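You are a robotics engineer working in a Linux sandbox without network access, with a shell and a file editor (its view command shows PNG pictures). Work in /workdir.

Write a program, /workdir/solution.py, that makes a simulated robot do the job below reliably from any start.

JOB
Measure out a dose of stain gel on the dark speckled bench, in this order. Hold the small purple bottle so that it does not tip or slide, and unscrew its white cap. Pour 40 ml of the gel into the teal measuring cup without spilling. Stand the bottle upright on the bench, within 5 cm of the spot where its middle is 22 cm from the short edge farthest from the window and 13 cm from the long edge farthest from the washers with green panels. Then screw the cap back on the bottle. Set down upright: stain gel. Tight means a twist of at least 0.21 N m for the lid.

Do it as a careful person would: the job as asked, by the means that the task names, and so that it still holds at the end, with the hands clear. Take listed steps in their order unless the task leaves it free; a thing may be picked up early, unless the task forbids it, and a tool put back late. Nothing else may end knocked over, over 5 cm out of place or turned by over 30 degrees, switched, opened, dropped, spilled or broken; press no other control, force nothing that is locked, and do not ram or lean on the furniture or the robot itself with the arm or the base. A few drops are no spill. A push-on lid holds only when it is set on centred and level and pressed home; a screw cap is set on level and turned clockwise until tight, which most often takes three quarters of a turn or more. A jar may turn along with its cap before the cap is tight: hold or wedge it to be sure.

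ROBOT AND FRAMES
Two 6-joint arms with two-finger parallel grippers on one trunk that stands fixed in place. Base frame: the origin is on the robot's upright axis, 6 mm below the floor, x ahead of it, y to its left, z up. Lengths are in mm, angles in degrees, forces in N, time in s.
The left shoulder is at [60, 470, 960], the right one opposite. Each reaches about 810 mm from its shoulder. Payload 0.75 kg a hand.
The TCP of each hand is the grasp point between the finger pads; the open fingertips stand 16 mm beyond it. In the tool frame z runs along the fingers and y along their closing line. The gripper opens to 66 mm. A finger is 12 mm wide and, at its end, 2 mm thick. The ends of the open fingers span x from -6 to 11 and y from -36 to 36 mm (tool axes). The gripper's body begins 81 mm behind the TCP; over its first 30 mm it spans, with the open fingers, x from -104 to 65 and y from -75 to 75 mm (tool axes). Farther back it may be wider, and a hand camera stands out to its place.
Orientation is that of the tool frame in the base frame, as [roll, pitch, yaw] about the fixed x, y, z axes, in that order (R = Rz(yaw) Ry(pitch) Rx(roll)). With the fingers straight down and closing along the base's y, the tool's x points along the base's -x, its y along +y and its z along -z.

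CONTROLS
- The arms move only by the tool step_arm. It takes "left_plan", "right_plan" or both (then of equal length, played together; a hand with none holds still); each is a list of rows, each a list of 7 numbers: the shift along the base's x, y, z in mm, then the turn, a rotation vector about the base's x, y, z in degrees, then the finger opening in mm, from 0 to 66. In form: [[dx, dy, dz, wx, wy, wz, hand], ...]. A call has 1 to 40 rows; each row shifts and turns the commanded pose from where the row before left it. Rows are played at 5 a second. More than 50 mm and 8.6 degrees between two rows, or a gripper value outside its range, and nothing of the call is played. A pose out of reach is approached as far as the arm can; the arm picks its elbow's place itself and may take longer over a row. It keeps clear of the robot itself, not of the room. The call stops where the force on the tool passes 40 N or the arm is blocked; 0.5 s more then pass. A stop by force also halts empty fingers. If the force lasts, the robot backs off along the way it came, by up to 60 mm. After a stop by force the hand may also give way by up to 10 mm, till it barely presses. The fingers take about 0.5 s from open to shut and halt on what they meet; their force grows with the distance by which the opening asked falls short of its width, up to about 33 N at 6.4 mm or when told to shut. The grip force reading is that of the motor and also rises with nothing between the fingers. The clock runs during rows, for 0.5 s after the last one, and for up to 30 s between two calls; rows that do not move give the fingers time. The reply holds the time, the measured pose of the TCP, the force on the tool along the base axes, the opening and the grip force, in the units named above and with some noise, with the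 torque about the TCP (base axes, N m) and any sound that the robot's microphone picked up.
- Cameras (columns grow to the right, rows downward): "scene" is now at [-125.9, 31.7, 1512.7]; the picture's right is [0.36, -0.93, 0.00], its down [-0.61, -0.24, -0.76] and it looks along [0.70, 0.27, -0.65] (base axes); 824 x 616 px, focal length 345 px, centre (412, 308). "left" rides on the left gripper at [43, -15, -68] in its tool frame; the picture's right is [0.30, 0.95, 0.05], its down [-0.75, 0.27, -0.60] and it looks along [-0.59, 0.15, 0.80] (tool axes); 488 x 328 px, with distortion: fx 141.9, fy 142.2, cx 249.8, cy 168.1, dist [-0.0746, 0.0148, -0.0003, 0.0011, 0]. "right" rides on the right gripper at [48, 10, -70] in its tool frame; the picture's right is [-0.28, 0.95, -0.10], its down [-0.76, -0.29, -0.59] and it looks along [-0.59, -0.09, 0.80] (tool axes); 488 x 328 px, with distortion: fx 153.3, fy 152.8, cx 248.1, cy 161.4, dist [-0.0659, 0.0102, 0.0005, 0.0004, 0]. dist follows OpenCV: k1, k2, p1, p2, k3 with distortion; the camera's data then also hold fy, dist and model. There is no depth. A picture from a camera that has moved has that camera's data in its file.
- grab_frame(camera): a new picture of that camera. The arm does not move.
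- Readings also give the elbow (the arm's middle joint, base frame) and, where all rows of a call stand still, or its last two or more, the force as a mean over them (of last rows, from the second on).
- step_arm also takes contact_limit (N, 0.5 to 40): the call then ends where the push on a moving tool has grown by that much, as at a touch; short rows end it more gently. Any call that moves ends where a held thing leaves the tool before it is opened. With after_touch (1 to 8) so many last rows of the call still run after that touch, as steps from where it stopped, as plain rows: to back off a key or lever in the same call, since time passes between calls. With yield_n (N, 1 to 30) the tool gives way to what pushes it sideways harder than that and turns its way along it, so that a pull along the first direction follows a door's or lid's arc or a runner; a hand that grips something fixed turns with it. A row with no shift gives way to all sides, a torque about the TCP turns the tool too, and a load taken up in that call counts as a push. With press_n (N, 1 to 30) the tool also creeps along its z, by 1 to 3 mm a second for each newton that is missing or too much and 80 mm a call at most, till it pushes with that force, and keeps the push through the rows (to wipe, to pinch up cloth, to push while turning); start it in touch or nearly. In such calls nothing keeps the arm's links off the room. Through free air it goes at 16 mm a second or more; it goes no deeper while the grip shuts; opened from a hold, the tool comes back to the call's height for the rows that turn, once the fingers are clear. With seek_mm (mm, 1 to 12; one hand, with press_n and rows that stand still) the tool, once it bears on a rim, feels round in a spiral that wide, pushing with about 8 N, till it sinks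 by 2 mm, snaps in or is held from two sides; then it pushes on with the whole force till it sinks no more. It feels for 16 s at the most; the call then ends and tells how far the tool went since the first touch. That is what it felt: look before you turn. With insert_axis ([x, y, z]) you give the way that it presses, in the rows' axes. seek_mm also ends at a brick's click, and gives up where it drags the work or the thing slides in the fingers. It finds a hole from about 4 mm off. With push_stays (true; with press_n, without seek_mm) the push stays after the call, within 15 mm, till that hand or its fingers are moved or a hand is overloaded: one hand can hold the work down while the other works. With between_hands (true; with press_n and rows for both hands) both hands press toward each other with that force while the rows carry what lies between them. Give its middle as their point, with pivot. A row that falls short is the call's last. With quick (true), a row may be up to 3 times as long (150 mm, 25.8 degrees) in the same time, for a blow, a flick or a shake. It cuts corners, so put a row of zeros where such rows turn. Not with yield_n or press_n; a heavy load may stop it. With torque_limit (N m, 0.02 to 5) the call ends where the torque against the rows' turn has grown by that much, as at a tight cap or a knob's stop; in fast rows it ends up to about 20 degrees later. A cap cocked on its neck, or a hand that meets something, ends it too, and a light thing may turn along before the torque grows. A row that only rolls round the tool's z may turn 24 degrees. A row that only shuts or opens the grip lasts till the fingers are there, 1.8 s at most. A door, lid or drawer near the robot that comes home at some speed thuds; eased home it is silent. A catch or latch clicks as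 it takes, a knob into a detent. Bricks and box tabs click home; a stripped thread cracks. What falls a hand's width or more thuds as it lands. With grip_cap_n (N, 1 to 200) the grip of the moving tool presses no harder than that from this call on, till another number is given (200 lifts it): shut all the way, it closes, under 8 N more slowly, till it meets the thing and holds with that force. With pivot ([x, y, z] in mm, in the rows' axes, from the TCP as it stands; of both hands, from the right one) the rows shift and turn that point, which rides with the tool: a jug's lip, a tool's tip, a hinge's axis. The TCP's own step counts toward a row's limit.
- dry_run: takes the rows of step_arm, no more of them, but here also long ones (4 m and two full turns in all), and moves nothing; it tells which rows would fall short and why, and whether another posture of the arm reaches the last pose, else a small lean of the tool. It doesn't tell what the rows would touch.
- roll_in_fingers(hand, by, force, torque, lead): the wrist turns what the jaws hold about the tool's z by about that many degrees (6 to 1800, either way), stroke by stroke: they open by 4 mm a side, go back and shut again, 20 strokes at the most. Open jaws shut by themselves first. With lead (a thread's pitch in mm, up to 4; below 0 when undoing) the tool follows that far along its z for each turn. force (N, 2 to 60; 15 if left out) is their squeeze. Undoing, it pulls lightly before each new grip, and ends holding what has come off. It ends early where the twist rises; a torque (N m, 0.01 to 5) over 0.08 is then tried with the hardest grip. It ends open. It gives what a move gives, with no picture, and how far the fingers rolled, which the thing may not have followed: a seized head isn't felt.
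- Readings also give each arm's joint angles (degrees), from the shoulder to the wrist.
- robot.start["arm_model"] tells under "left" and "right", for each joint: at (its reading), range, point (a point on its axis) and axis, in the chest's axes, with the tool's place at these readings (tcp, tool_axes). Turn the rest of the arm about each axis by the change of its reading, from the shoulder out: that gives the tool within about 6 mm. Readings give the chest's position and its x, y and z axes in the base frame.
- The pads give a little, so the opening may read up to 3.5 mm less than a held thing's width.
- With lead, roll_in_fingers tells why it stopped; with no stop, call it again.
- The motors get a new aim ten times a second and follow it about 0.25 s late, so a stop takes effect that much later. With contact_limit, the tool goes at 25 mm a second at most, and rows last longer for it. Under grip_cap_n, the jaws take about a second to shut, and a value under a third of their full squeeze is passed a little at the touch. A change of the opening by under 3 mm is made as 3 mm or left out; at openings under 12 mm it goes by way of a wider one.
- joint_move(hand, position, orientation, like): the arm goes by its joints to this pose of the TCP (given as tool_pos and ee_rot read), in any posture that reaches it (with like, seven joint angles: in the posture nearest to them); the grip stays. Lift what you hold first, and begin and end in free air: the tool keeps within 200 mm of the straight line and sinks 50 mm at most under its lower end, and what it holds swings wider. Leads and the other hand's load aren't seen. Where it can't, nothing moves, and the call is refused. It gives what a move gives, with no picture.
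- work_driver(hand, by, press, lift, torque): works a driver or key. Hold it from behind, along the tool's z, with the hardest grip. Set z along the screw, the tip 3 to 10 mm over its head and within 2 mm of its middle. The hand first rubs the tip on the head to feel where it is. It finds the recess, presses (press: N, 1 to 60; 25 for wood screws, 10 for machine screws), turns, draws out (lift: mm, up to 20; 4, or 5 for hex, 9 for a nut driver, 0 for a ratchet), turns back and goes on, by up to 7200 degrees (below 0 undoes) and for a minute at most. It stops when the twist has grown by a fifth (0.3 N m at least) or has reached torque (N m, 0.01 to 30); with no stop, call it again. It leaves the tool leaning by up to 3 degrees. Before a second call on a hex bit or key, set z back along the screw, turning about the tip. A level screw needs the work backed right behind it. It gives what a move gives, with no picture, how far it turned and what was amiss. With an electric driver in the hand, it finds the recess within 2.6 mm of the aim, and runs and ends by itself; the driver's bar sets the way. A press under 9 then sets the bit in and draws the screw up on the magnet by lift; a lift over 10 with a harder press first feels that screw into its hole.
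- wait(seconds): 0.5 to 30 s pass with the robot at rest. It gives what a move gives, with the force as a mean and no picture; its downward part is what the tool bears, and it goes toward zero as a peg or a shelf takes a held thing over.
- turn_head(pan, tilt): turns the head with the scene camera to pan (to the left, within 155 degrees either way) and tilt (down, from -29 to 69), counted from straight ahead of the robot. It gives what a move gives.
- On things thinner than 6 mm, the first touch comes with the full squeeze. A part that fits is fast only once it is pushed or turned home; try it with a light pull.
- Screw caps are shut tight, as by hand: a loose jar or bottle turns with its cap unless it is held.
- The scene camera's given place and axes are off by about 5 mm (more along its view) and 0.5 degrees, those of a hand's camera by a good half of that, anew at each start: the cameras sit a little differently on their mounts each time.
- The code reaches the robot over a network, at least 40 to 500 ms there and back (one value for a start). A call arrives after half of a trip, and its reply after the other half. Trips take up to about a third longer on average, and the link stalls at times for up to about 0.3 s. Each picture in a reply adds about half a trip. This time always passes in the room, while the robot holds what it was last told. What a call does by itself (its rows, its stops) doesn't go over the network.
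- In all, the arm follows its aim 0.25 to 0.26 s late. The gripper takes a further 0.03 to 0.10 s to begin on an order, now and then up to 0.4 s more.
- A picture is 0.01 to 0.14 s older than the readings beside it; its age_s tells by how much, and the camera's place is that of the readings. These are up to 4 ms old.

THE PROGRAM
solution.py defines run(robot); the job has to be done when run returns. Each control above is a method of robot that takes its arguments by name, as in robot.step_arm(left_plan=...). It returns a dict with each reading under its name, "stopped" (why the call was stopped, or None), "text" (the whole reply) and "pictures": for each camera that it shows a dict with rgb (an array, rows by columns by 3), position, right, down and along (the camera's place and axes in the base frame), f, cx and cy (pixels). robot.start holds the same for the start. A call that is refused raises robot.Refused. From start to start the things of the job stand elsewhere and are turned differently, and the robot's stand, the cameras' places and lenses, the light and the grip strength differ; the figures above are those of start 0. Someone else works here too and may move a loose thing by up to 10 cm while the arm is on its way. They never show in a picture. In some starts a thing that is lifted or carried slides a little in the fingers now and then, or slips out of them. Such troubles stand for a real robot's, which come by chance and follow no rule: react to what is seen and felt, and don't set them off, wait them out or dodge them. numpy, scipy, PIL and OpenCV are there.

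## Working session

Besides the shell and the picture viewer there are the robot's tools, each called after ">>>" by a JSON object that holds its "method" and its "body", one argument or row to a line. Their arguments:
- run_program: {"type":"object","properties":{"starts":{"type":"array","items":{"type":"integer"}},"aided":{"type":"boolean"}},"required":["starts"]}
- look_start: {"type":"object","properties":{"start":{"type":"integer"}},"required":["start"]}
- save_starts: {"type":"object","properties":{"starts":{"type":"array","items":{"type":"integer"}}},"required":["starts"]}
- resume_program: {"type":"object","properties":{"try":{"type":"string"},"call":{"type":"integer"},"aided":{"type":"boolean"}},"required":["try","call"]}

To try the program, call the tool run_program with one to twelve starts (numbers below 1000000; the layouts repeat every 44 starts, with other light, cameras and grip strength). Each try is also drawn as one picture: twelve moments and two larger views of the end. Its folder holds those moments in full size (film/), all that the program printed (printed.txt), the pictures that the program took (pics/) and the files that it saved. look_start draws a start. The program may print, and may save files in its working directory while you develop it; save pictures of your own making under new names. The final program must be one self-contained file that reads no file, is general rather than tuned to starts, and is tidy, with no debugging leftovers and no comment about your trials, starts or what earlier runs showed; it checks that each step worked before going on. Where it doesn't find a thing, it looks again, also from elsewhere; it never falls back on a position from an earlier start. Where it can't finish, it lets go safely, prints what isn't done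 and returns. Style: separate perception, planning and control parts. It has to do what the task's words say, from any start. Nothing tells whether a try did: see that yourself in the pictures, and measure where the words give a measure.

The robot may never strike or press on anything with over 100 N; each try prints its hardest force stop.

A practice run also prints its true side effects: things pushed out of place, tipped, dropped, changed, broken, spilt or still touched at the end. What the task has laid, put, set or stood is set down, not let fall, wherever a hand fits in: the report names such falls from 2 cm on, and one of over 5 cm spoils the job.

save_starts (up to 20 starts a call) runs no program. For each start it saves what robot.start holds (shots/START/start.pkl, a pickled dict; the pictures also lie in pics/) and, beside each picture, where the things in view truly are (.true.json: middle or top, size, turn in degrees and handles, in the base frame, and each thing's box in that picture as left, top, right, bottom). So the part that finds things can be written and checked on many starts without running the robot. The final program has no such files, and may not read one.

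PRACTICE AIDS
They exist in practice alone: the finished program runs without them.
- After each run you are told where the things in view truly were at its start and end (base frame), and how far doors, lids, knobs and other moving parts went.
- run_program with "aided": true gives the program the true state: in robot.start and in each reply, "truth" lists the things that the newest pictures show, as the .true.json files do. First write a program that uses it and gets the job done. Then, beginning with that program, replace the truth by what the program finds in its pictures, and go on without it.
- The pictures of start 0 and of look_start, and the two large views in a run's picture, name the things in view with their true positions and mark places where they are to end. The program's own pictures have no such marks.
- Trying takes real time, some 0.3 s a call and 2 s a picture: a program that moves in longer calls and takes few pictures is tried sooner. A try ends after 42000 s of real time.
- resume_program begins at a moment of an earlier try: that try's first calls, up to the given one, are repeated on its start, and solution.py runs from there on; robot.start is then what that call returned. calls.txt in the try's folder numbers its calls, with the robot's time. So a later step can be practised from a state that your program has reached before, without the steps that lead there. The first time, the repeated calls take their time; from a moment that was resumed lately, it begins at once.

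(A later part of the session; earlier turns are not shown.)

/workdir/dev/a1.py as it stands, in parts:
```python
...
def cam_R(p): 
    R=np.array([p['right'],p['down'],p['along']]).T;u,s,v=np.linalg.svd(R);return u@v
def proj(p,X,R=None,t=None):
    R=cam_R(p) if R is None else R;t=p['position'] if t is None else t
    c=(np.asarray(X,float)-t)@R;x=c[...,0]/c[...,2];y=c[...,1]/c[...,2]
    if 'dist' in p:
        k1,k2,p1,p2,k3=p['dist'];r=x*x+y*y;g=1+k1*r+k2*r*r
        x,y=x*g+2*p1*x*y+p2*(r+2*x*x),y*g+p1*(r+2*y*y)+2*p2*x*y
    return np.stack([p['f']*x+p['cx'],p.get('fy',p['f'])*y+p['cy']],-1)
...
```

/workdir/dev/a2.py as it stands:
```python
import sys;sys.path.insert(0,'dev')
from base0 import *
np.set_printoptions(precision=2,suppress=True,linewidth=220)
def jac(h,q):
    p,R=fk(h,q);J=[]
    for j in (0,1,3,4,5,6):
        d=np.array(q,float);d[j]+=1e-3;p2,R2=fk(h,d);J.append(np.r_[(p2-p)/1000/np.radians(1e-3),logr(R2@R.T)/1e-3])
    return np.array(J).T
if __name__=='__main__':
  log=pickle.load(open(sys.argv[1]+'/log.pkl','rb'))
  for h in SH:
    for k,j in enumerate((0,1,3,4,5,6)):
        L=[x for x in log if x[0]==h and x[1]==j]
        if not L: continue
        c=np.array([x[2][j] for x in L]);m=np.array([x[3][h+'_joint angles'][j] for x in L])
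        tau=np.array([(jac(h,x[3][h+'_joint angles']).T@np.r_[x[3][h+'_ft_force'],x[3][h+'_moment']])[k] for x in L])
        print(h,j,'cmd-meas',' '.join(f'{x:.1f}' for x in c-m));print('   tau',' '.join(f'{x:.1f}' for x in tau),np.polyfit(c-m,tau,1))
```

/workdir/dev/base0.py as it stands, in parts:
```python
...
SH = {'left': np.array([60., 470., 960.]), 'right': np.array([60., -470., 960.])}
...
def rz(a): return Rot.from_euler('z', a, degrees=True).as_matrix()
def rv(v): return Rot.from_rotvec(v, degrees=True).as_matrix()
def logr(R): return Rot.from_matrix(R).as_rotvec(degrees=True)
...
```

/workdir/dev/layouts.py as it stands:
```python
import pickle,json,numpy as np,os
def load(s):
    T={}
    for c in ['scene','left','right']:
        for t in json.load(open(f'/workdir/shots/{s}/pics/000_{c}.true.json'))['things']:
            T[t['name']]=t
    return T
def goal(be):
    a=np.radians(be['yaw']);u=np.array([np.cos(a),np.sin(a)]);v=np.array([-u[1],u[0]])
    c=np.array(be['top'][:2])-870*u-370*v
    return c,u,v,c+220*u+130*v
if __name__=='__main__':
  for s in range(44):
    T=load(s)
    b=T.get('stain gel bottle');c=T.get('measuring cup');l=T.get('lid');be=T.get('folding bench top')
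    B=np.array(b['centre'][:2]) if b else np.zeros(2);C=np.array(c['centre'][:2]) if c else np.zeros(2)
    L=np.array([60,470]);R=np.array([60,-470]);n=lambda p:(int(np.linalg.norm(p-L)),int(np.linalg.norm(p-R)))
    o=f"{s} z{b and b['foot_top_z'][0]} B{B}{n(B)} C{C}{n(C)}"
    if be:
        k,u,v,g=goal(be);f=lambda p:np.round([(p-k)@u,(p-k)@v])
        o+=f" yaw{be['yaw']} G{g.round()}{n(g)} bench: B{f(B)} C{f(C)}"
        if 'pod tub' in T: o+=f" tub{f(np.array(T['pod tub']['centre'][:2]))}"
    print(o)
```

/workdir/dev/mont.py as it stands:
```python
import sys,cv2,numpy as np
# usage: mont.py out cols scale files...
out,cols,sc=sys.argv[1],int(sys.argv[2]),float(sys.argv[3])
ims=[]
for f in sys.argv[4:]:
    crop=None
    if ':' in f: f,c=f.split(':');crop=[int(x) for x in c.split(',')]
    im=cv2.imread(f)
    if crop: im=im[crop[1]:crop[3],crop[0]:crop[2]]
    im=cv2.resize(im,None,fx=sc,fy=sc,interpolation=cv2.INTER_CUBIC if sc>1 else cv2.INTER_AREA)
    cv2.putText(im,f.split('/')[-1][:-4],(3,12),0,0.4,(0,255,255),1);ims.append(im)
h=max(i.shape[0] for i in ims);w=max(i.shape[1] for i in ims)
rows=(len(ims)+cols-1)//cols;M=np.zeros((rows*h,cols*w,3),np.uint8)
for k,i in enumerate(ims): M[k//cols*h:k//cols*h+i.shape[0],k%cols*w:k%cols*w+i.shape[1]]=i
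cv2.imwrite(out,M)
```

View /tmp/a.png

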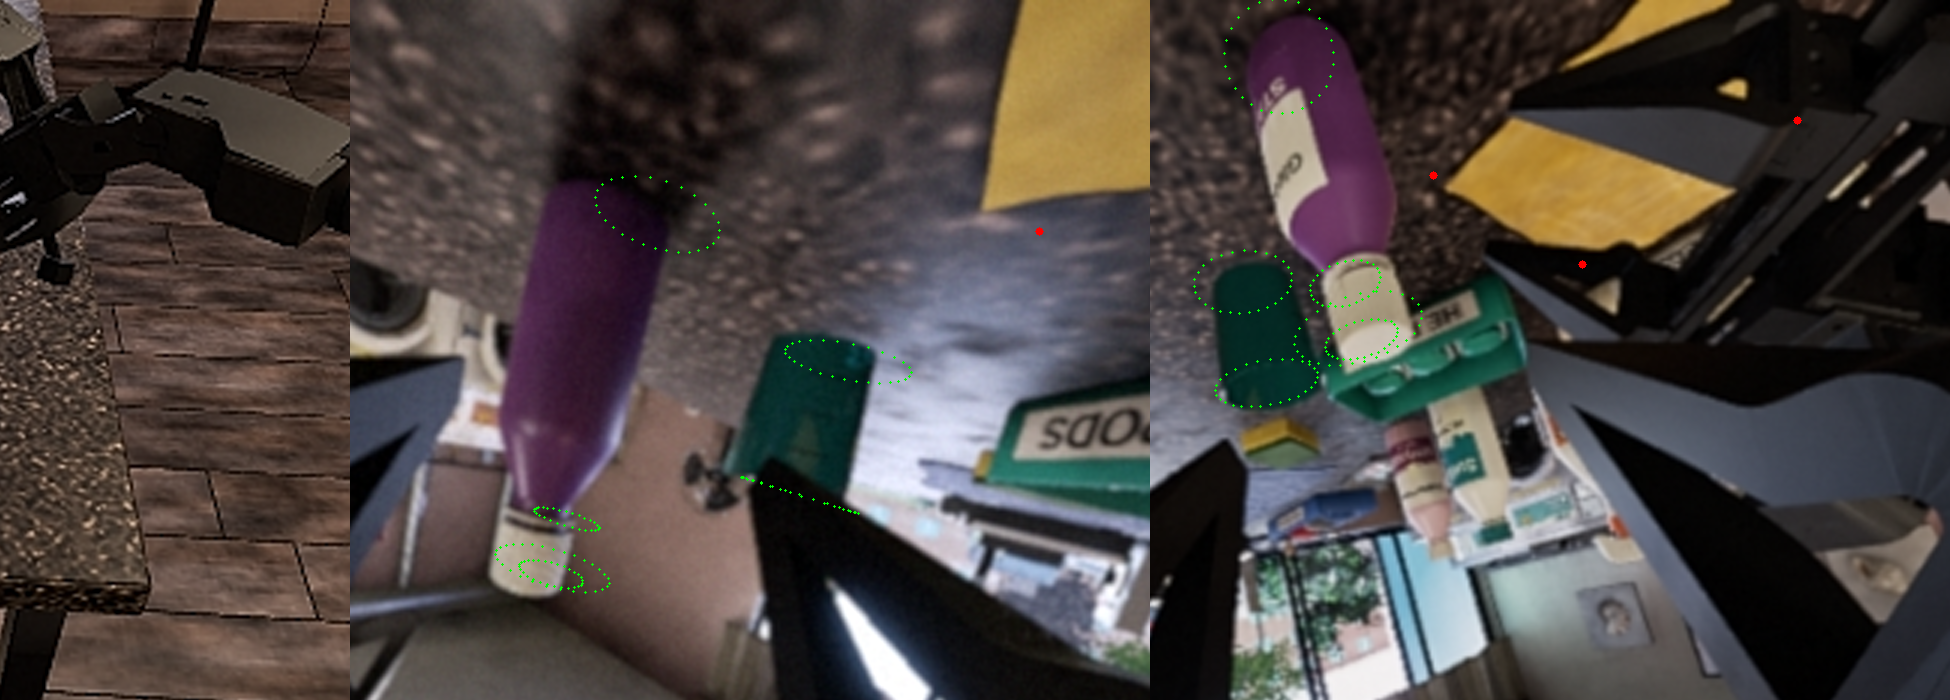

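```bash
cd /workdir; cat > dev/vp.py <<'E'
import sys;sys.path.insert(0,'dev')
from a1 import *
import layouts
def rays(p,uv):
    uv=np.asarray(uv,float).reshape(-1,2)
    xd=(uv[:,0]-p['cx'])/p['f'];yd=(uv[:,1]-p['cy'])/p.get('fy',p['f']);x,y=xd.copy(),yd.copy()
    if 'dist' in p:
        k1,k2,p1,p2,k3=p['dist']
        for _ in range(25):
            r=x*x+y*y;g=1+k1*r+k2*r*r
            x,y=(xd-2*p1*x*y-p2*(r+2*x*x))/g,(yd-p1*(r+2*y*y)-2*p2*x*y)/g
    d=np.c_[x,y,np.ones_like(x)];return d/np.linalg.norm(d,axis=1)[:,None]
def segments(p):
    g=cv2.cvtColor(p['rgb'],cv2.COLOR_RGB2GRAY)
    g=(255*(g/255.)**0.6).astype(np.uint8)
    s=cv2.createLineSegmentDetector(cv2.LSD_REFINE_STD,1.0).detect(g)[0].reshape(-1,4)
    L=np.hypot(s[:,0]-s[:,2],s[:,1]-s[:,3]);s=s[L>12];L=L[L>12]
    n=np.cross(rays(p,s[:,:2]),rays(p,s[:,2:]));n/=np.linalg.norm(n,axis=1)[:,None]
    return s,n,L
def manhattan(p,yaw,span=8):
    s,n,L=segments(p);R0=cam_R(p);N=n@R0.T;A=rz(yaw)
    sig=np.hypot(0.45/L,0.004)
    g=np.arange(-span,span+.1,1.);G=np.stack(np.meshgrid(g,g,g),-1).reshape(-1,3)
    E=np.abs(np.einsum('ni,gik->gnk',N,rv(-G)@A)).min(2)
    sc=(np.exp(-0.5*(E/np.hypot(sig,0.008))**2)*np.sqrt(L)).sum(1)
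    w=G[np.argmax(sc)]
    for it in range(15):
        D=N@rv(w).T@A;k=np.abs(D).argmin(1);e=D[np.arange(len(k)),k]
        J=np.cross(N@rv(w).T,A.T[k]);W=1/sig**2/(1+(e/sig/1.5)**2)**2
        H=J.T@(J*W[:,None])+np.eye(3)*100
        w=logr(rv(np.degrees(-np.linalg.solve(H,J.T@(W*e))))@rv(w))
    return w,np.degrees(np.sqrt(np.diag(np.linalg.inv(H)))),int((np.abs(e)<2*sig).sum()),len(e)
if __name__=='__main__':
  for s in range(0,44,2):
    d=pickle.load(open(f'shots/{s}/start.pkl','rb'));be=layouts.load(s).get('folding bench top')
    yaw=be['yaw'] if be else -90
    w,sd,a,b=manhattan(d['pictures']['scene'],yaw,3);o=f'{s} yaw {yaw} scene {w} {sd.max():.2f}'
    for h in SH:
        w2,sd,a,b=manhattan(d['pictures'][h],yaw-w[2]);o+=f' | {h} {w2} {sd.max():.2f} {a}/{b}'
    print(o)
  for r in pickle.load(open('runs/004_start0/log.pkl','rb')):
    (c,p),=r['pictures'].items();print(c,manhattan(p,-4.4))
E
python3 dev/vp.py
```

```text
0 yaw -4.0 scene [-0.61  0.04 -0.55] 0.09 | left [ 0.19  1.46 -5.42] 0.21 146/276 | right [-0.68  0.75  1.26] 0.22 176/336
2 yaw -41.0 scene [0.3  0.24 0.05] 0.08 | left [ 0.59 -2.27  1.37] 0.16 178/310 | right [ 1.23 -1.41 -0.2 ] 0.18 198/347
4 yaw 1.0 scene [-0.27  0.06  0.23] 0.10 | left [-0.52 -0.12  2.2 ] 0.22 142/275 | right [ 0.07 -0.85 -0.24] 0.17 229/383
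6 yaw -1.0 scene [-0.57 -0.26 -0.29] 0.10 | left [ 1.36 -1.43 -6.65] 0.18 163/292 | right [-0.91  0.79  3.27] 0.18 174/332
8 yaw -2.0 scene [-0.18  0.52 -0.19] 0.11 | left [ 1.63 -1.15  1.39] 0.21 160/280 | right [2.29 0.35 1.95] 0.19 197/372
10 yaw -2.0 scene [0.25 0.05 0.01] 0.10 | left [-2.    1.71  3.84] 0.28 117/253 | right [ 3.9  -1.24  7.11] 0.20 173/298
12 yaw 4.0 scene [-0.25  0.07  0.15] 0.08 | left [-1.14  0.66 -0.1 ] 0.18 140/264 | right [ 0.49 -0.53  1.9 ] 0.22 172/330
14 yaw -45.0 scene [ 0.22 -0.09  0.16] 0.09 | left [ 2.27 -4.26  4.8 ] 0.18 233/384 | right [-0.7   1.94 -1.25] 0.21 176/307
16 yaw 6.0 scene [ 0.25 -0.35  0.12] 0.09 | left [ 0.41  0.57 -0.32] 0.20 184/319 | right [-1.73 -1.37 -0.83] 0.26 130/251
18 yaw 2.0 scene [-0.44  0.36 -0.41] 0.08 | left [ 0.81  2.14 -1.33] 0.20 174/304 | right [ 0.55  0.18 -4.37] 0.26 155/278
20 yaw 4.0 scene [ 0.03  0.15 -0.78] 0.12 | left [ 1.76 -2.36  1.1 ] 0.23 158/299 | right [-1.54 -0.81 -1.39] 0.21 156/284
22 yaw 7.0 scene [ 0.17 -0.59  0.09] 0.10 | left [ 0.88 -1.45  3.33] 0.28 138/260 | right [ 1.22 -1.28 -0.21] 0.24 148/299
24 yaw 3.0 scene [ 0.34 -0.29 -0.12] 0.10 | left [-0.99  0.57 -2.55] 0.20 159/289 | right [-1.46 -0.91 -2.95] 0.20 159/302
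26 yaw -4.0 scene [-0.06  0.05 -0.16] 0.12 | left [-0.83 -3.43 -1.54] 0.22 134/270 | right [2.44 5.1  2.95] 0.21 142/305
28 yaw -6.0 scene [ 0.04 -0.55 -0.04] 0.10 | left [ 2.26 -1.21 -1.21] 0.20 170/291 | right [-1.22  0.61  2.89] 0.22 149/307
30 yaw -4.0 scene [-0.1  -0.39  0.06] 0.11 | left [ 1.72 -1.36 -1.33] 0.18 206/327 | right [ 0.22  3.95 -0.07] 0.31 143/278
32 yaw -1.0 scene [0.24 0.12 0.86] 0.08 | left [1.43 1.92 0.16] 0.20 131/275 | right [-0.58 -0.83  2.28] 0.18 176/333
34 yaw -1.0 scene [-0.31  0.4  -0.04] 0.16 | left [ 1.66  0.57 -0.66] 0.21 141/276 | right [-0.19 -0.87 -1.79] 0.21 154/270
36 yaw 3.0 scene [-0.1  -0.17 -0.1 ] 0.10 | left [ 0.49  1.33 -1.33] 0.22 139/296 | right [-1.07  0.52  0.04] 0.22 177/319
38 yaw -7.0 scene [ 0.26  0.07 -0.15] 0.11 | left [ 1.44 -0.74 -0.48] 0.20 136/238 | right [ 1.74  1.3  -0.85] 0.16 206/394
40 yaw 4.0 scene [0.46 0.09 0.53] 0.14 | left [-4.25 -0.81  0.13] 0.35 88/202 | right [-0.33 -1.89  3.02] 0.22 124/234
42 yaw -5.0 scene [ 0.3   0.15 -0.35] 0.12 | left [ 1.45 -1.71 -4.02] 0.21 143/266 | right [3.11 3.19 3.61] 0.23 170/327
scene (array([-0.4 ,  0.22, -1.13]), array([0.07, 0.09, 0.1 ]), 648, 1080)
left (array([ 2.87, -1.7 ,  2.89]), array([0.23, 0.19, 0.42]), 101, 302)
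right (array([-1.24,  0.15,  0.2 ]), array([0.15, 0.21, 0.33]), 108, 298)
```

```bash
cd /workdir; cat > dev/base1.py <<'E'
import numpy as np, cv2, pickle, time
from scipy.spatial.transform import Rotation as Rot
np.set_printoptions(precision=1, suppress=True, linewidth=200)
SH = {'left': np.array([60., 470., 959.8]), 'right': np.array([60., -470., 959.8])}
SGN = {'left': -1., 'right': 1.}
L1, L2, L3, BEND = 305.8, 300., 199.7, 11.23
UP = np.array([0., 0., 1.])
def rx(a): return Rot.from_euler('x', a, degrees=True).as_matrix()
def ry(a): return Rot.from_euler('y', a, degrees=True).as_matrix()
def rz(a): return Rot.from_euler('z', a, degrees=True).as_matrix()
def rv(v): return Rot.from_rotvec(v, degrees=True).as_matrix()
def logr(R): return Rot.from_matrix(R).as_rotvec(degrees=True)
def wrap(a): return (a+180) % 360-180
def tool_R(yaw, pitch, roll=0.): return rz(yaw) @ ry(90 + pitch) @ rz(roll)
def fk(h, q):
    R = rz(q[0]); e = SH[h] + R @ ry(q[1]+BEND) @ [0, 0, L1]
    R = R @ ry(q[1]+q[2]); w = e + R @ [0, 0, L2]
    R = R @ rz(q[3]) @ ry(q[4]) @ rz(q[5])
    return w + R @ [0, 0, L3], R
def ik(h, p, R, near=None):
    w = p - L3*R[:, 2] - SH[h]
    d = min(np.linalg.norm(w), L1+L2-0.01)
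    a = np.degrees(np.arctan2(w[1], w[0])); el = np.degrees(np.arctan2(np.hypot(w[0], w[1]), w[2]))
    b1 = np.degrees(np.arccos((L1**2+d*d-L2**2)/(2*L1*d))); b2 = np.degrees(np.arccos((L2**2+d*d-L1**2)/(2*L2*d)))
    q2 = el-b1-BEND; q3 = el+b2-q2
    W = (rz(a) @ ry(q2+q3)).T @ R
    q4 = np.degrees(np.arctan2(W[1, 2], W[0, 2])); q5 = np.degrees(np.arccos(np.clip(W[2, 2], -1, 1))); q6 = np.degrees(np.arctan2(W[2, 1], -W[2, 0]))
    A = np.array([a, q2, q3, q4, q5, q6]); B = np.array([a, q2, q3, wrap(q4+180), -q5, wrap(q6+180)])
    if near is None: return B
    return min((A, B), key=lambda x: np.abs(x-near).sum())
def pose(r, h):
    return np.array(r[h+'_tool_pos'], float), Rot.from_euler('xyz', r[h+'_ee_rot'], degrees=True).as_matrix()
def thing(r, name):
    for x in r.get('truth') or []:
        if x['name'] == name and (name != 'lid' or x['size'][0] < 27): return x
PLAY = np.array([0.12, 1.0, 0.35, 0.3, 0.3, 0.2])
LOG = []
class Rig:
    def __init__(s, robot):
        s.robot = robot; s.r = robot.start
        if 'left_tool_pos' not in s.r: s.r = robot.wait(seconds=0.5)
        s.arms = {h: Arm(s, h) for h in SH}
    def look(s, cam, tag=''):
        r = s.robot.grab_frame(camera=cam); LOG.append((tag, cam, r, s.r))
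        print('look', tag, cam, [(t['name'][:6], t['centre'], t['yaw'], t['tilt']) for t in (thing(r, n) for n in ('stain gel bottle', 'lid', 'measuring cup')) if t])
        return r
    def save(s): pickle.dump(LOG, open('log.pkl', 'wb'))
class Arm:
    def __init__(s, rig, h):
        s.rig, s.h, s.lead = rig, h, np.zeros(6)
        s.opening = 66 if rig.r[h+'_grip_width'] > 60 else 0
        s.goal = s.q
    @property
    def pose(s): return pose(s.rig.r, s.h)
    @property
    def q(s):
        g = SGN[s.h]; q = np.array(s.rig.r[s.h+'_joint angles'])[[0, 1, 3, 4, 5, 6]]*[g, 1, 1, g, 1, g]
        return ik(s.h, *s.pose, q)
    def show(s, tag):
        r, h = s.rig.r, s.h
        extra = [l for l in r['text'].split('\n') if not l.startswith(('left_', 'right_', 't:', 'chest', 'head', 'left joints', 'right joints', 'truth'))]
        e = s.pose[0]-fk(h, s.goal)[0]
        print(f"{tag} t={r['t']} {h[0]} p={s.pose[0]} e={e} F={np.array(r[h+'_ft_force'])} M={r[h+'_moment']} w={r[h+'_grip_width']} g={r[h+'_grasp_force']} q={s.q}", r['stopped'] or '', extra or '')
    def joints(s, qs, rebase=True, opening=None, **kw):
        if opening is not None: s.opening = opening
        if rebase:
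            q = s.q; s.lead = np.clip(s.goal+s.lead-q, -PLAY, PLAY); s.goal = q
        p, R = fk(s.h, s.goal+s.lead); rows = []
        for q in qs:
            s.lead = np.clip(s.lead+8*(q-s.goal), -PLAY, PLAY); s.goal = q
            p2, R2 = fk(s.h, q+s.lead); rows.append([*(p2-p), *logr(R2@R.T), s.opening]); p, R = p2, R2
        for k in range(0, len(rows), 40):
            s.rig.r = s.rig.robot.step_arm(**{s.h+'_plan': rows[k:k+40]}, **kw)
    def path(s, poses, **kw):
        q = s.goal; qs = []
        for p, R in poses: q = ik(s.h, p, R, q); qs.append(q)
        s.joints(qs, **kw)
    def line(s, p, R, mm=20, deg=5, rebase=True, **kw):
        p0, R0 = s.pose if rebase else fk(s.h, s.goal); w = logr(R@R0.T)
        n = max(1, int(np.ceil(max(np.linalg.norm(p-p0)/mm, np.linalg.norm(w)/deg))))
        s.path([(p0+(p-p0)*k/n, rv(w*k/n)@R0) for k in range(1, n+1)], rebase=rebase, **kw)
    def go(s, p, R, tol=1.5, tries=6, **kw):
        es = []
        for k in range(tries):
            s.line(p, R, **kw); es.append(np.linalg.norm(s.pose[0]-p))
            if es[-1] < tol: break
        s.show(f'go {np.array(es)}')
    def jline(s, q1, mm=35, deg=6):
        q0 = s.q; n = 1
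        while True:
            P = [fk(s.h, q0+(q1-q0)*k/n) for k in range(n+1)]
            if all(np.linalg.norm(a[0]-b[0]) < mm and np.linalg.norm(logr(b[1]@a[1].T)) < deg for a, b in zip(P, P[1:])): break
            n += 1
        s.joints([q0+(q1-q0)*k/n for k in range(1, n+1)]); s.show('jline')
    def jump(s, q):
        p, R = fk(s.h, q); g = SGN[s.h]
        s.rig.r = s.rig.robot.joint_move(hand=s.h, position=p.tolist(), orientation=Rot.from_matrix(R).as_euler('xyz', degrees=True).tolist(), like=np.insert(q*[g, 1, 1, g, 1, g], 2, 0).tolist())
        s.goal = s.q; s.lead[:] = 0; s.show('jump')
    def grip(s, opening, **kw):
        s.opening = opening
        s.rig.r = s.rig.robot.step_arm(**{s.h+'_plan': [[0, 0, 0, 0, 0, 0, opening]]*2}, **kw); s.show(f'grip{opening}')
def heading(h, p):
    d = p-SH[h]; return np.degrees(np.arctan2(d[1], d[0]))
E
cat > dev/e3.py <<'E'

def run(robot):
    rig = Rig(robot)
    try: job(rig)
    finally: rig.save()
def job(rig):
    r = rig.r
    P = np.array(thing(r, 'stain gel bottle')['centre']); P[2] -= 64
    rig.r = rig.robot.turn_head(pan=0, tilt=42)
    A, B = rig.arms['right'], rig.arms['left']
    for a in (A, B):
        g = SGN[a.h]
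        a.jline(np.array([25*g, -25, 125, 0, 12, 0.]))
        if a is A: a.jline(np.array([25*g, -25, 130, 0, -20, 0.]), deg=3)
        if a.q[4] > 0: a.jump(np.array([25*g, -25, 130, 0, -20, 0.]))
    P = np.array(thing(rig.look('scene'), 'stain gel bottle')['centre']); P[2] -= 64
    R = tool_R(heading(A.h, P)+20, 10); f = R[:, 2]*[1, 1, 0]; p = P+68*UP
    A.go(p-90*f+40*UP, R, tol=10); A.go(p-70*f, R); rig.look(A.h, 'pre')
    A.go(p-35*f, R); rig.look(A.h, 'pre')
    A.go(p, R, mm=10); rig.look(A.h, 'at')
    A.grip(0); rig.look(A.h, 'held')
    y0 = heading(B.h, P); c = P+121*UP
    R = tool_R(y0-35, 5); f = R[:, 2]*[1, 1, 0]
    B.go(c-90*f+40*UP, R, tol=10); B.go(c-50*f, R, opening=45); rig.look(B.h, 'pre')
    for k in range(7):
        B.go(c, R, mm=10); rig.look(B.h, 'at')
        B.grip(0)
        B.path([(c, tool_R(y0+a, 5)) for a in np.arange(-30, 26, 5)], rebase=False); B.show('stroke'); A.show('hold')
        rig.look(B.h, 'turned'); rig.look(A.h, 'turned')
        B.grip(45)
        B.path([(c, tool_R(y0+a, 5)) for a in np.arange(20, -36, -5)])
    rig.look('scene')
E
cat dev/base1.py dev/e3.py > solution.py
```

```text
(no output)
```

>>> {"method": "run_program", "body": {
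  "starts": [0],
  "aided": true
}}

```text
start 0: the program ran to its end; ended at 127 s after 97 calls; force stops 0; side effects: stain bottle is still touched; stain bottle/cap is still touched; picture: runs/007_start0/film.png
truly, at the start (base frame, mm): stain gel bottle middle [497.0, -44.0, 950.0], turned 31.0 degrees; measuring cup middle [635.0, -12.0, 923.0], turned -123.0 degrees; folding bench top top [1213.0, 114.0, 886.0], turned -4.0 degrees; lid middle [497.0, -44.0, 1006.0], turned 31.0 degrees; yellow cleaning cloth middle [442.0, 165.0, 887.0], its own corners [[515.0, 57.0, 888.0], [534.0, 253.0, 887.0], [376.0, 270.0, 887.0], [357.0, 74.0, 887.0]], 100% lying open; dolly peg middle [421.0, 321.0, 897.0], turned -9.0 degrees; dolly peg middle [425.0, 347.0, 897.0], turned -9.0 degrees; dolly peg middle [429.0, 373.0, 897.0], turned -9.0 degrees; detergent pod middle [598.0, 166.0, 899.0], turned -30.0 degrees; dolly peg middle [524.0, 305.0, 897.0], turned 171.0 degrees; dolly peg middle [433.0, 398.0, 897.0], turned -9.0 degrees; peg tray middle [481.0, 365.0, 903.0], turned -9.0 degrees; dolly peg middle [528.0, 331.0, 897.0], turned 171.0 degrees
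truly, at the end (base frame, mm): stain gel bottle middle [498.0, -46.0, 954.0], turned 29.0 degrees; measuring cup middle [635.0, -12.0, 923.0], turned -123.0 degrees; folding bench top top [1213.0, 114.0, 886.0], turned -4.0 degrees; lid middle [499.0, -39.0, 1011.0], turned 176.0 degrees; yellow cleaning cloth middle [442.0, 165.0, 887.0], its own corners [[515.0, 57.0, 888.0], [534.0, 253.0, 887.0], [376.0, 270.0, 887.0], [357.0, 74.0, 887.0]], 100% lying open; pod tub middle [658.0, 161.0, 908.0], turned -31.0 degrees; detergent pod middle [673.0, 178.0, 899.0], turned -33.0 degrees; detergent pod middle [719.0, 157.0, 899.0], turned -27.0 degrees; dolly peg middle [524.0, 305.0, 897.0], turned 171.0 degrees; dolly peg middle [528.0, 331.0, 897.0], turned 171.0 degrees; dolly peg middle [421.0, 321.0, 897.0], turned -9.0 degrees; dolly peg middle [532.0, 356.0, 897.0], turned 171.0 degrees; dolly peg middle [425.0, 347.0, 897.0], turned -9.0 degrees; peg tray middle [481.0, 365.0, 903.0], turned -9.0 degrees; sponge middle [889.0, 115.0, 902.0]; dolly peg middle [429.0, 373.0, 897.0], turned -9.0 degrees
truly, parts that move: spray bottle trigger turns from 0 (shut) to 20 (open) degrees: -0 at the start, -0 to -0 on the way, -0 at the end
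4.9]  
look at left [('stain ', [500.0, -47.0, 953.0], 28.0, 8), ('lid', [502.0, -40.0, 1011.0], 156.0, 8), ('measur', [635.0, -12.0, 923.0], -123.0, 0)]
grip0 t=102.6 l p=[ 493.1  -47.2 1006. ] e=[-3.9 -3.2 -1. ] F=[-11.6   3.3   1.4] M=[0.11, 0.01, 0.06] w=24.6 g=33.1 q=[-37.3  43.1  69.2  77.3 -49.7 -65. ]  
stroke t=105.7 l p=[ 490.7  -50.9 1015.1] e=[-6.3 -6.9  8.1] F=[-12.9  11.3   4.5] M=[-0.36, 0.59, -0.46] w=24.6 g=32.4 q=[-59.9  37.8  77.6 -63.3 -38.7  53.6]  
hold t=105.7 r p=[496.  -44.9 957.7] e=[-1.  -0.9  3.7] F=[ 6.8  6.6 -4.3] M=[0.09, -0.09, -0.03] w=40.0 g=29.8 q=[ 35.2  30.3 100.6 -48.  -40.1  34. ]  
look turned left [('stain ', [502.0, -49.0, 953.0], 28.0, 6), ('lid', [502.0, -43.0, 1011.0], -142.0, 6), ('measur', [635.0, -12.0, 923.0], -123.0, 0)]
look turned right [('stain ', [502.0, -49.0, 953.0], 28.0, 6), ('lid', [502.0, -43.0, 1011.0], -142.0, 6), ('measur', [635.0, -12.0, 923.0], -123.0, 0)]
grip45 t=107.8 l p=[ 499.3  -43.6 1013.2] e=[2.3 0.4 6.2] F=[-7.   6.   4.5] M=[-0.04, 0.2, 0.06] w=44.8 g=0.2 q=[-59.1  38.1  77.5 -63.5 -39.3  55.5]  
go [2.7 2.3 2.4 1.7 1.5 1.4] t=116.6 l p=[ 497.   -43.9 1005.6] e=[ 0.   0.1 -1.4] F=[-3.5 -2.8 -9.1] M=[0.01, -0.01, 0.15] w=45.1 g=1.4 q=[-37.1  42.8  70.2  75.8 -49.1 -64.1]  
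look at left [('stain ', [500.0, -47.0, 953.0], 28.0, 6), ('lid', [501.0, -41.0, 1011.0], 165.0, 6), ('measur', [635.0, -12.0, 923.0], -123.0, 0)]
grip0 t=118.2 l p=[ 493.8  -46.3 1006.4] e=[-3.2 -2.3 -0.6] F=[-11.1   1.   -3.2] M=[-0.02, 0.08, 0.44] w=25.0 g=32.7 q=[-37.3  42.8  69.9  76.4 -49.4 -64.7]  
stroke t=121.4 l p=[ 489.6  -50.1 1016.1] e=[-7.4 -6.1  9.1] F=[-13.6  13.6   1.1] M=[-0.38, 0.53, -0.41] w=25.0 g=32.8 q=[-60.2  37.7  77.6 -64.5 -39.3  55. ]  
hold t=121.4 r p=[495.4 -44.2 958.4] e=[-1.6 -0.2  4.4] F=[ 6.7  5.9 -5.9] M=[0.02, -0.09, 0.01] w=40.0 g=28.5 q=[ 35.3  30.3 100.6 -48.  -40.2  34.4]  
look turned left [('stain ', [501.0, -49.0, 954.0], 28.0, 6), ('lid', [502.0, -42.0, 1012.0], -134.0, 6), ('measur', [635.0, -12.0, 923.0], -123.0, 0)]
look turned right [('stain ', [501.0, -49.0, 954.0], 28.0, 6), ('lid', [502.0, -42.0, 1012.0], -134.0, 6), ('measur', [635.0, -12.0, 923.0], -123.0, 0)]
grip45 t=123.3 l p=[ 498.6  -42.4 1017.2] e=[ 1.6  1.6 10.2] F=[-10.3  14.5   3.8] M=[-0.08, 0.38, -0.29] w=45.4 g=1.2 q=[-59.3  37.9  77.4 -64.3 -40.1  56.6]  
look  scene [('stain ', [498.0, -46.0, 954.0], 29.0, 7), ('lid', [499.0, -39.0, 1011.0], 176.0, 7), ('measur', [635.0, -12.0, 923.0], -123.0, 0)]
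```

```bash
cd /workdir; sed "s/, ('measur.*//" runs/007_start0/printed.txt | grep -v "look turned right" | head -44 | cut -c1-250; ls runs/007_start0/pics/*.png | xargs -n1 basename | tr '\n' ' '; cd runs/007_start0/pics; python3 /workdir/dev/mont.py /tmp/a.png 3 1.2 $(ls *.png | sed -n '5p;6p;8,12p;29,30p')
```

```text
jline t=5.0 r p=[ 426.8 -298.6 1131.8] e=[-2.8 -0.9  1.9] F=[10.1  5.8  5.3] M=[-0.23, 0.38, 0.05] w=65.9 g=0.0 q=[ 24.2 -25.6 125.1   8.   12.7  -8.1]  
jline t=7.8 r p=[ 439.9 -295.6 1193.8] e=[ 2.9 -1.4 -2.8] F=[1.7 0.  6.7] M=[-0.2, 0.36, 0.0] w=65.9 g=0.1 q=[ 24.7 -24.5 129.9   0.4 -20.   -0.2]  
jline t=11.5 l p=[ 428.7  298.3 1132.9] e=[-0.9  0.6  3. ] F=[11.1 -5.6  5.4] M=[0.18, 0.21, -0.1] w=65.9 g=0.0 q=[-23.8 -25.2 124.3 -10.3  13.5  11.1]  
jump t=13.0 l p=[ 438.   295.4 1195. ] e=[ 0. -0.  0.] F=[ 1. -1.  7.] M=[0.07, 0.39, 0.02] w=65.9 g=0.0 q=[-25.1 -25.  129.9  -1.7 -19.3   1.7]  
look  scene [('stain ', [497.0, -44.0, 950.0], 31.0, 0), ('lid', [497.0, -44.0, 1006.0], 31.0, 0)
go [9.8] t=16.9 r p=[ 456.1 -128.   985.5] e=[-2.4 -4.2 -8.5] F=[-12.1  -6.1   2.4] M=[-0.26, 0.15, -0.28] w=65.9 g=0.2 q=[ 28.1  15.7 119.1 -52.8 -46.4  35.9]  
go [2.7 3.  2.1 0.5] t=20.8 r p=[ 466.9 -106.4  954.4] e=[-0.2 -0.3  0.4] F=[14.4  8.3 -6.4] M=[-0.39, 0.14, -0.11] w=65.9 g=0.1 q=[ 30.1  23.  115.3 -48.4 -47.8  30.4]  
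look pre right [('stain ', [497.0, -44.0, 950.0], 31.0, 0), ('lid', [497.0, -44.0, 1006.0], 31.0, 0)
go [3.2 1.5] t=23.2 r p=[481.4 -75.2 952.7] e=[-0.6 -0.1 -1.3] F=[-11.1 -10.9   3.4] M=[0.26, -0.14, 0.34] w=65.9 g=0.0 q=[ 33.1  26.8 108.4 -46.5 -44.1  31.3]  
look pre right [('stain ', [497.0, -44.0, 950.0], 31.0, 0), ('lid', [497.0, -44.0, 1006.0], 31.0, 0)
go [3.  3.  1.7 1.7 0.7] t=28.8 r p=[497.  -44.3 953.4] e=[ 0.  -0.3 -0.6] F=[12.6  9.6 -6.9] M=[-0.3, 0.17, -0.25] w=65.9 g=0.1 q=[ 35.3  30.9 100.3 -47.8 -40.1  34.2]  
look at right [('stain ', [497.0, -44.0, 950.0], 31.0, 0), ('lid', [497.0, -44.0, 1006.0], 31.0, 0)
grip0 t=30.9 r p=[495.8 -43.7 954.5] e=[-1.2  0.3  0.5] F=[14.   9.4  0. ] M=[-0.08, -0.05, 0.06] w=41.0 g=32.1 q=[ 35.3  30.8 100.4 -47.8 -40.3  34.1]  
look held right [('stain ', [502.0, -47.0, 950.0], 31.0, 1), ('lid', [503.0, -48.0, 1007.0], 31.0, 1)
go [16.6  7.7] t=35.9 l p=[ 490.3   43.3 1039.8] e=[ 1.7 -2.  -7.2] F=[-5.9  2.6 -6.5] M=[-0.26, 0.02, -0.2] w=65.9 g=0.0 q=[-29.   30.1  85.6  79.4 -57.2 -63.7]  
go [0.8] t=37.2 l p=[ 491.9    5.2 1006.4] e=[-0.4 -0.4 -0.6] F=[-15.8  12.    1.7] M=[-0.08, -0.05, -0.36] w=45.1 g=0.0 q=[-32.9  36.6  81.4  74.8 -54.  -58.3]  
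look pre left [('stain ', [502.0, -47.0, 950.0], 31.0, 1), ('lid', [503.0, -48.0, 1007.0], 31.0, 1)
go [2.5 1.8 0.5] t=41.0 l p=[ 497.3  -43.7 1007.3] e=[0.3 0.3 0.3] F=[-10.1   6.9   1. ] M=[0.07, 0.03, 0.36] w=45.1 g=0.1 q=[-36.9  42.8  69.5  77.1 -49.4 -65. ]  
look at left [('stain ', [502.0, -47.0, 950.0], 31.0, 1), ('lid', [503.0, -48.0, 1007.0], 31.0, 1)
grip0 t=42.7 l p=[ 492.3  -47.1 1007.5] e=[-4.7 -3.1  0.5] F=[ 3.5 -4.2  2.1] M=[0.14, 0.02, -0.38] w=25.3 g=32.8 q=[-37.3  42.9  69.4  77.3 -49.8 -65. ]  
stroke t=45.8 l p=[ 485.5  -56.  1015.6] e=[-11.5 -12.    8.6] F=[-12.   10.9   5.2] M=[-0.41, 0.46, -0.45] w=24.3 g=33.3 q=[-60.6  38.   77.4 -63.1 -39.   53.5]  
hold t=45.8 r p=[499.8 -48.1 954.8] e=[ 2.8 -4.1  0.8] F=[ 8.6  6.2 -0.5] M=[-0.1, 0.1, -0.22] w=40.3 g=30.2 q=[ 34.9  30.7 100.6 -47.4 -40.2  34.4]  
look turned left [('stain ', [505.0, -52.0, 950.0], 33.0, 0), ('lid', [505.0, -52.0, 1007.0], 79.0, 0)
grip45 t=47.8 l p=[ 494.5  -49.  1011.3] e=[-2.5 -5.   4.3] F=[-4.3  1.9  3.7] M=[-0.09, 0.07, 0.06] w=45.8 g=1.4 q=[-59.7  38.4  77.2 -63.8 -39.2  55.7]  
go [2.5 2.1 2.  1.7 1.3] t=55.5 l p=[ 495.9  -44.7 1006.9] e=[-1.1 -0.7 -0.1] F=[ 16.1 -20.   -3.3] M=[0.25, -0.01, 0.33] w=45.8 g=1.1 q=[-37.1  42.7  69.8  76.6 -49.2 -64.6]  
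look at left [('stain ', [499.0, -46.0, 951.0], 34.0, 4), ('lid', [500.0, -43.0, 1007.0], 61.0, 4)
grip0 t=57.1 l p=[ 493.5  -45.4 1007.3] e=[-3.5 -1.4  0.3] F=[ 12.6 -16.5  -0.3] M=[0.19, 0.15, 0.01] w=25.3 g=32.2 q=[-37.3  42.6  70.2  76.1 -49.5 -64.4]  
stroke t=60.3 l p=[ 490.2  -49.8 1017.3] e=[-6.8 -5.8 10.3] F=[-13.3  10.2   6.2] M=[-0.54, 0.72, -0.48] w=25.6 g=32.6 q=[-59.9  37.4  78.  -63.3 -38.6  53. ]  
hold t=60.3 r p=[496.3 -45.1 956.1] e=[-0.7 -1.1  2.1] F=[ 8.9  7.3 -7.4] M=[0.58, -0.2, 0.15] w=40.3 g=29.7 q=[ 35.2  30.5 100.6 -48.  -40.2  34.2]  
look turned left [('stain ', [502.0, -49.0, 951.0], 32.0, 7), ('lid', [503.0, -43.0, 1008.0], 120.0, 6)
grip45 t=62.2 l p=[ 498.4  -42.3 1012.3] e=[1.4 1.7 5.3] F=[-10.7  12.8   4.1] M=[0.02, 0.26, -0.41] w=45.1 g=2.0 q=[-59.1  37.8  77.9 -64.2 -39.   56.4]  
go [1.4] t=66.2 l p=[ 497.4  -44.6 1008.2] e=[ 0.4 -0.6  1.2] F=[-15.1   3.4  -4.2] M=[0.08, -0.02, 0.31] w=45.1 g=1.7 q=[-36.9  43.   68.9  77.6 -49.5 -65.2]  
look at left [('stain ', [501.0, -48.0, 953.0], 32.0, 7), ('lid', [503.0, -42.0, 1010.0], 66.0, 7)
grip0 t=68.0 l p=[ 496.1  -45.8 1009.6] e=[-0.9 -1.8  2.6] F=[-11.4   2.3  -0.7] M=[-0.1, 0.15, -0.02] w=25.6 g=32.6 q=[-37.1  43.   68.8  77.5 -49.7 -65.8]  
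stroke t=71.3 l p=[ 493.8  -49.4 1018.7] e=[-3.2 -5.4 11.7] F=[-13.7  11.9   3.9] M=[-0.53, 0.67, -0.47] w=25.9 g=33.3 q=[-59.7  37.8  77.2 -63.5 -38.8  53.2]  
hold t=71.3 r p=[497.4 -46.4 957.5] e=[ 0.4 -2.4  3.5] F=[ 8.5  5.7 -5.2] M=[0.29, -0.2, 0.11] w=40.0 g=29.2 q=[ 35.   30.3 100.6 -48.  -40.1  34.3]  
look turned left [('stain ', [503.0, -50.0, 953.0], 30.0, 9), ('lid', [505.0, -42.0, 1010.0], 135.0, 8)
grip45 t=73.2 l p=[ 502.4  -41.6 1013.1] e=[5.4 2.4 6.1] F=[-9.6 13.1  3.4] M=[0.05, 0.18, -0.44] w=45.1 g=1.4 q=[-58.9  38.3  77.1 -64.5 -39.3  56.5]  
go [0.9] t=77.4 l p=[ 497.6  -43.6 1007.6] e=[0.6 0.4 0.6] F=[ 6.1 -7.1 -1.3] M=[-0.03, 0.11, 0.26] w=45.1 g=0.2 q=[-36.9  43.   69.4  76.7 -49.7 -65.4]  
look at left [('stain ', [499.0, -47.0, 953.0], 30.0, 9), ('lid', [502.0, -38.0, 1009.0], 124.0, 9)
grip0 t=79.1 l p=[ 492.6  -47.3 1007.2] e=[-4.4 -3.3  0.2] F=[ 2.2 -5.9  0.5] M=[-0.17, 0.2, 0.02] w=24.0 g=32.5 q=[-37.4  43.   69.4  76.8 -49.8 -65.6]  
stroke t=82.2 l p=[ 490.3  -51.2 1016.9] e=[-6.7 -7.2  9.9] F=[-12.6  11.7   5.3] M=[-0.38, 0.57, -0.39] w=24.0 g=32.1 q=[-59.9  37.6  77.6 -63.4 -38.6  53.7]  
hold t=82.2 r p=[494.8 -44.  957.6] e=[-2.2 -0.   3.6] F=[ 8.   6.9 -5.5] M=[0.2, -0.18, 0.18] w=40.3 g=29.9 q=[ 35.3  30.3 100.5 -48.5 -40.1  34.4]  
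look turned left [('stain ', [500.0, -48.0, 952.0], 29.0, 5), ('lid', [500.0, -43.0, 1010.0], -174.0, 5)
000_left.png 000_right.png 000_scene.png 008_scene.png 015_right.png 018_right.png 025_right.png 028_right.png 033_left.png 037_left.png 041_left.png 042_right.png 052_left.png 056_left.png 057_right.png 062_left.png 066_left.png 067_right.png 072_left.png 076_left.png 077_right.png 084_left.png 088_left.png 089_right.png 094_left.png 098_left.png 099_right.png 109_left.png 113_left.png 114_right.png 118_scene.png 
```

View /tmp/a.png

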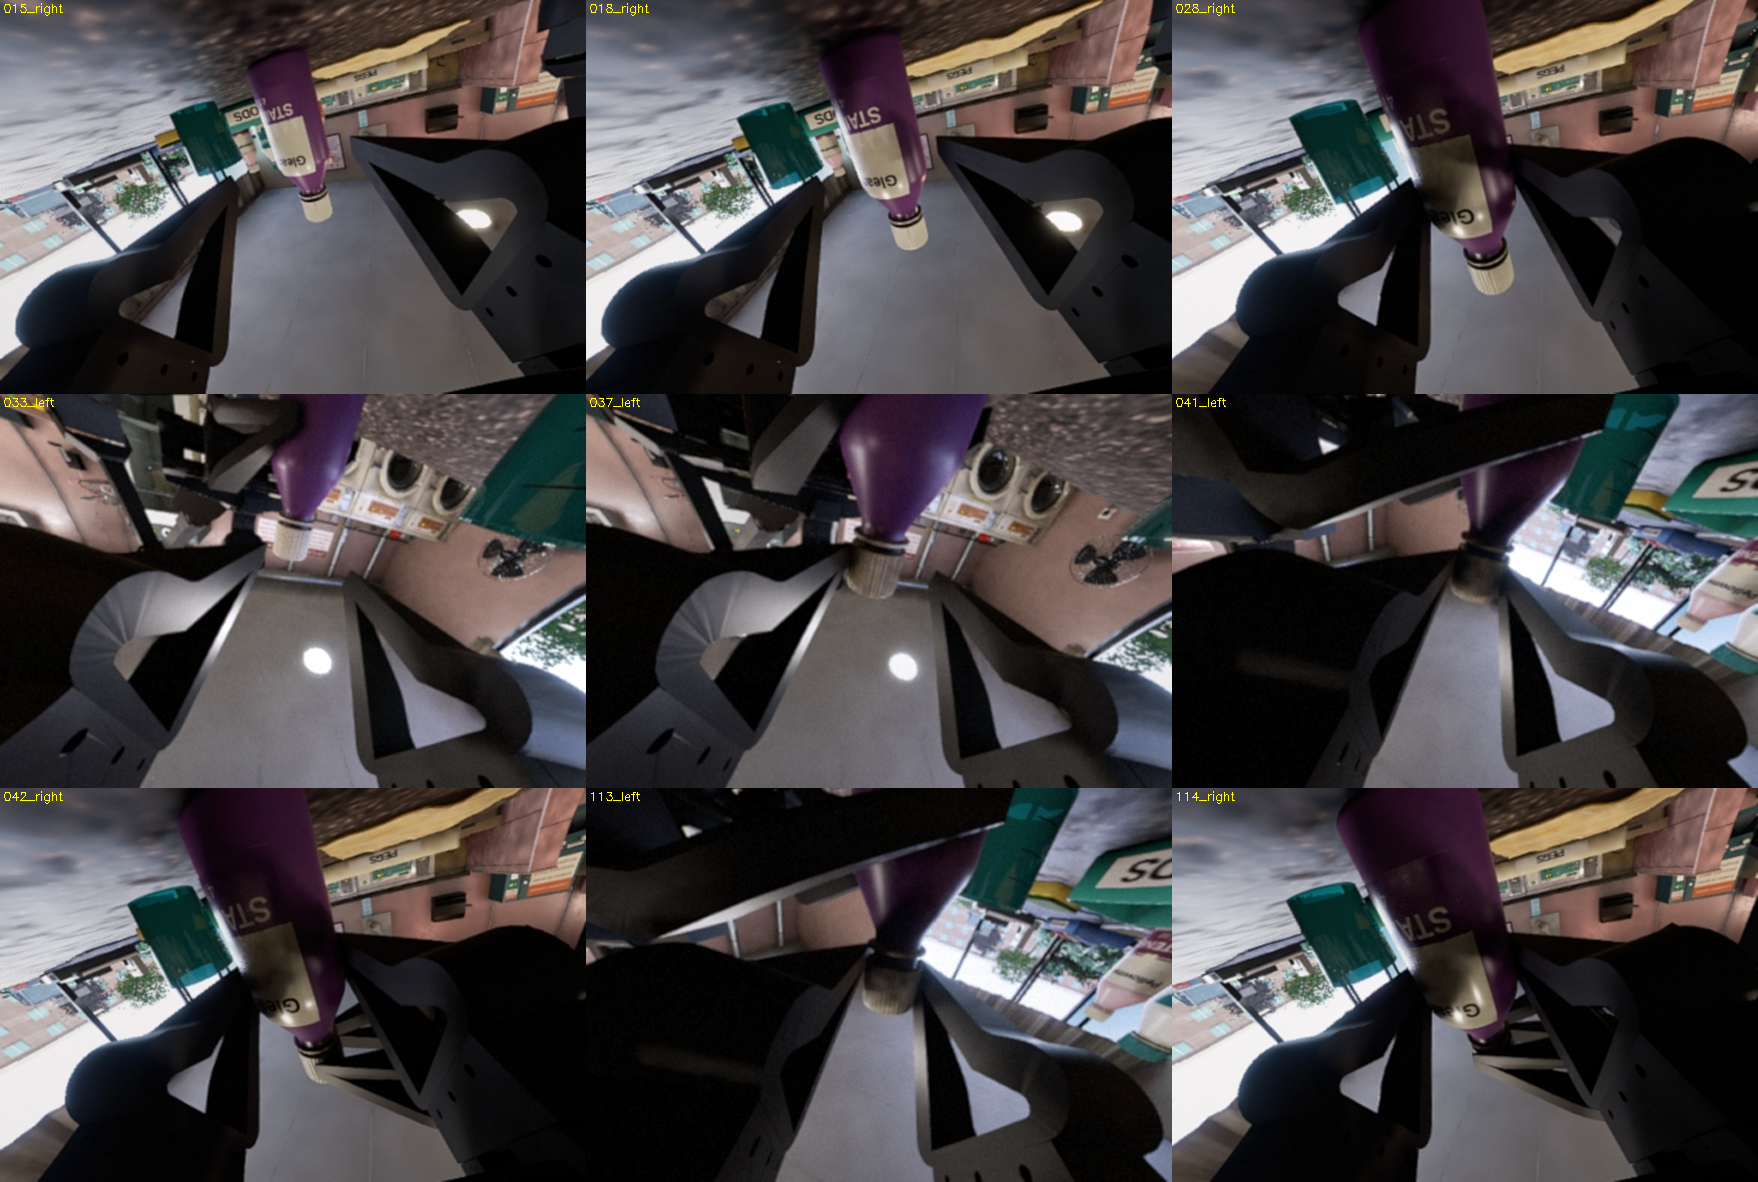

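```bash
cd /workdir; cat > dev/e4.py <<'E'

def run(robot):
    rig = Rig(robot)
    try: job(rig)
    finally: rig.save()
def job(rig):
    rig.r = rig.robot.turn_head(pan=0, tilt=42)
    rng = np.random.default_rng(0)
    for a in rig.arms.values():
        g = SGN[a.h]
        a.jline(np.array([10*g, -25, 125, 0, 12, 0.]))
        a.jump(np.array([10*g, -25, 130, 0, -20, 0.]))
    for a in rig.arms.values():
        P = np.array(thing(rig.look('scene'), 'stain gel bottle')['centre']); P[2] -= 64
        y0 = heading(a.h, P)
        for dy, pitch, roll, back in [(0, 5, 0, 90), (20, 5, 0, 60), (35, 5, 0, 60), (15, 5, 0, 50), (0, 5, 0, 50), (-15, 5, 0, 50), (-35, 5, 0, 50), (-20, 10, 0, 50), (0, 15, 0, 50), (0, 0, 0, 150), (0, 10, 45, 70), (0, 10, 90, 70), (20, 10, 60, 70), (0, 10, -45, 70), (0, 10, -90, 70), (-20, 10, -60, 70), (0, 5, 0, 90)]:
            R = tool_R(y0+dy, pitch, roll); f = R[:, 2]*[1, 1, 0]
            a.go(P+(125+abs(roll)/4)*UP-back*f, R, tol=15); rig.look(a.h, 'cal')
        a.jline(np.array([10*SGN[a.h], -25, 130, 0, -20, 0.])); rig.look(a.h, 'home')
    print('.'*2000)
E
cat dev/base1.py dev/e4.py > solution.py
cat > dev/rect.py <<'E'
import sys;sys.path.insert(0,'dev')
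from vp import *
log=pickle.load(open('runs/007_start0/log.pkl','rb'))
pics=[log[2][2]['pictures']['right'],log[5][2]['pictures']['left'],pickle.load(open('runs/004_start0/log.pkl','rb'))[1]['pictures']['left']]
out=[]
for p,B in zip(pics,[(497,-44,886),(502,-47,886),(497,-44,886)]):
    w=manhattan(p,-4.4)[0];R=rv(w)@cam_R(p);B=np.array(B,float);print(w,p['position'])
    d=B-p['position'];d[2]=0;d/=np.linalg.norm(d);s=np.cross(d,[0,0,1])
    u,v=np.meshgrid(np.arange(-40,40,1/6),np.arange(150,-20,-1/6))
    X=B+u[...,None]*s+v[...,None]*np.array([0,0,1])
    m=proj(p,X,R).astype(np.float32);im=cv2.remap(p['rgb'][:,:,::-1].copy(),m,None,cv2.INTER_CUBIC)
    for z in range(-20,150,10): cv2.line(im,(0,(150-z)*6),(30,(150-z)*6),(0,255,0));cv2.putText(im,str(z),(0,(150-z)*6),0,.4,(0,255,0))
    out.append(im)
cv2.imwrite('/tmp/a.png',np.hstack(out))
E
python3 dev/rect.py
```

```text
[-1.21 -0.95  0.89] [ 438.9 -141.2  916.7]
[-1.31 -4.74 -8.19] [471.1  74.1 968.8]
[ 2.87 -1.7   2.89] [386.5  64.7 962.6]
```

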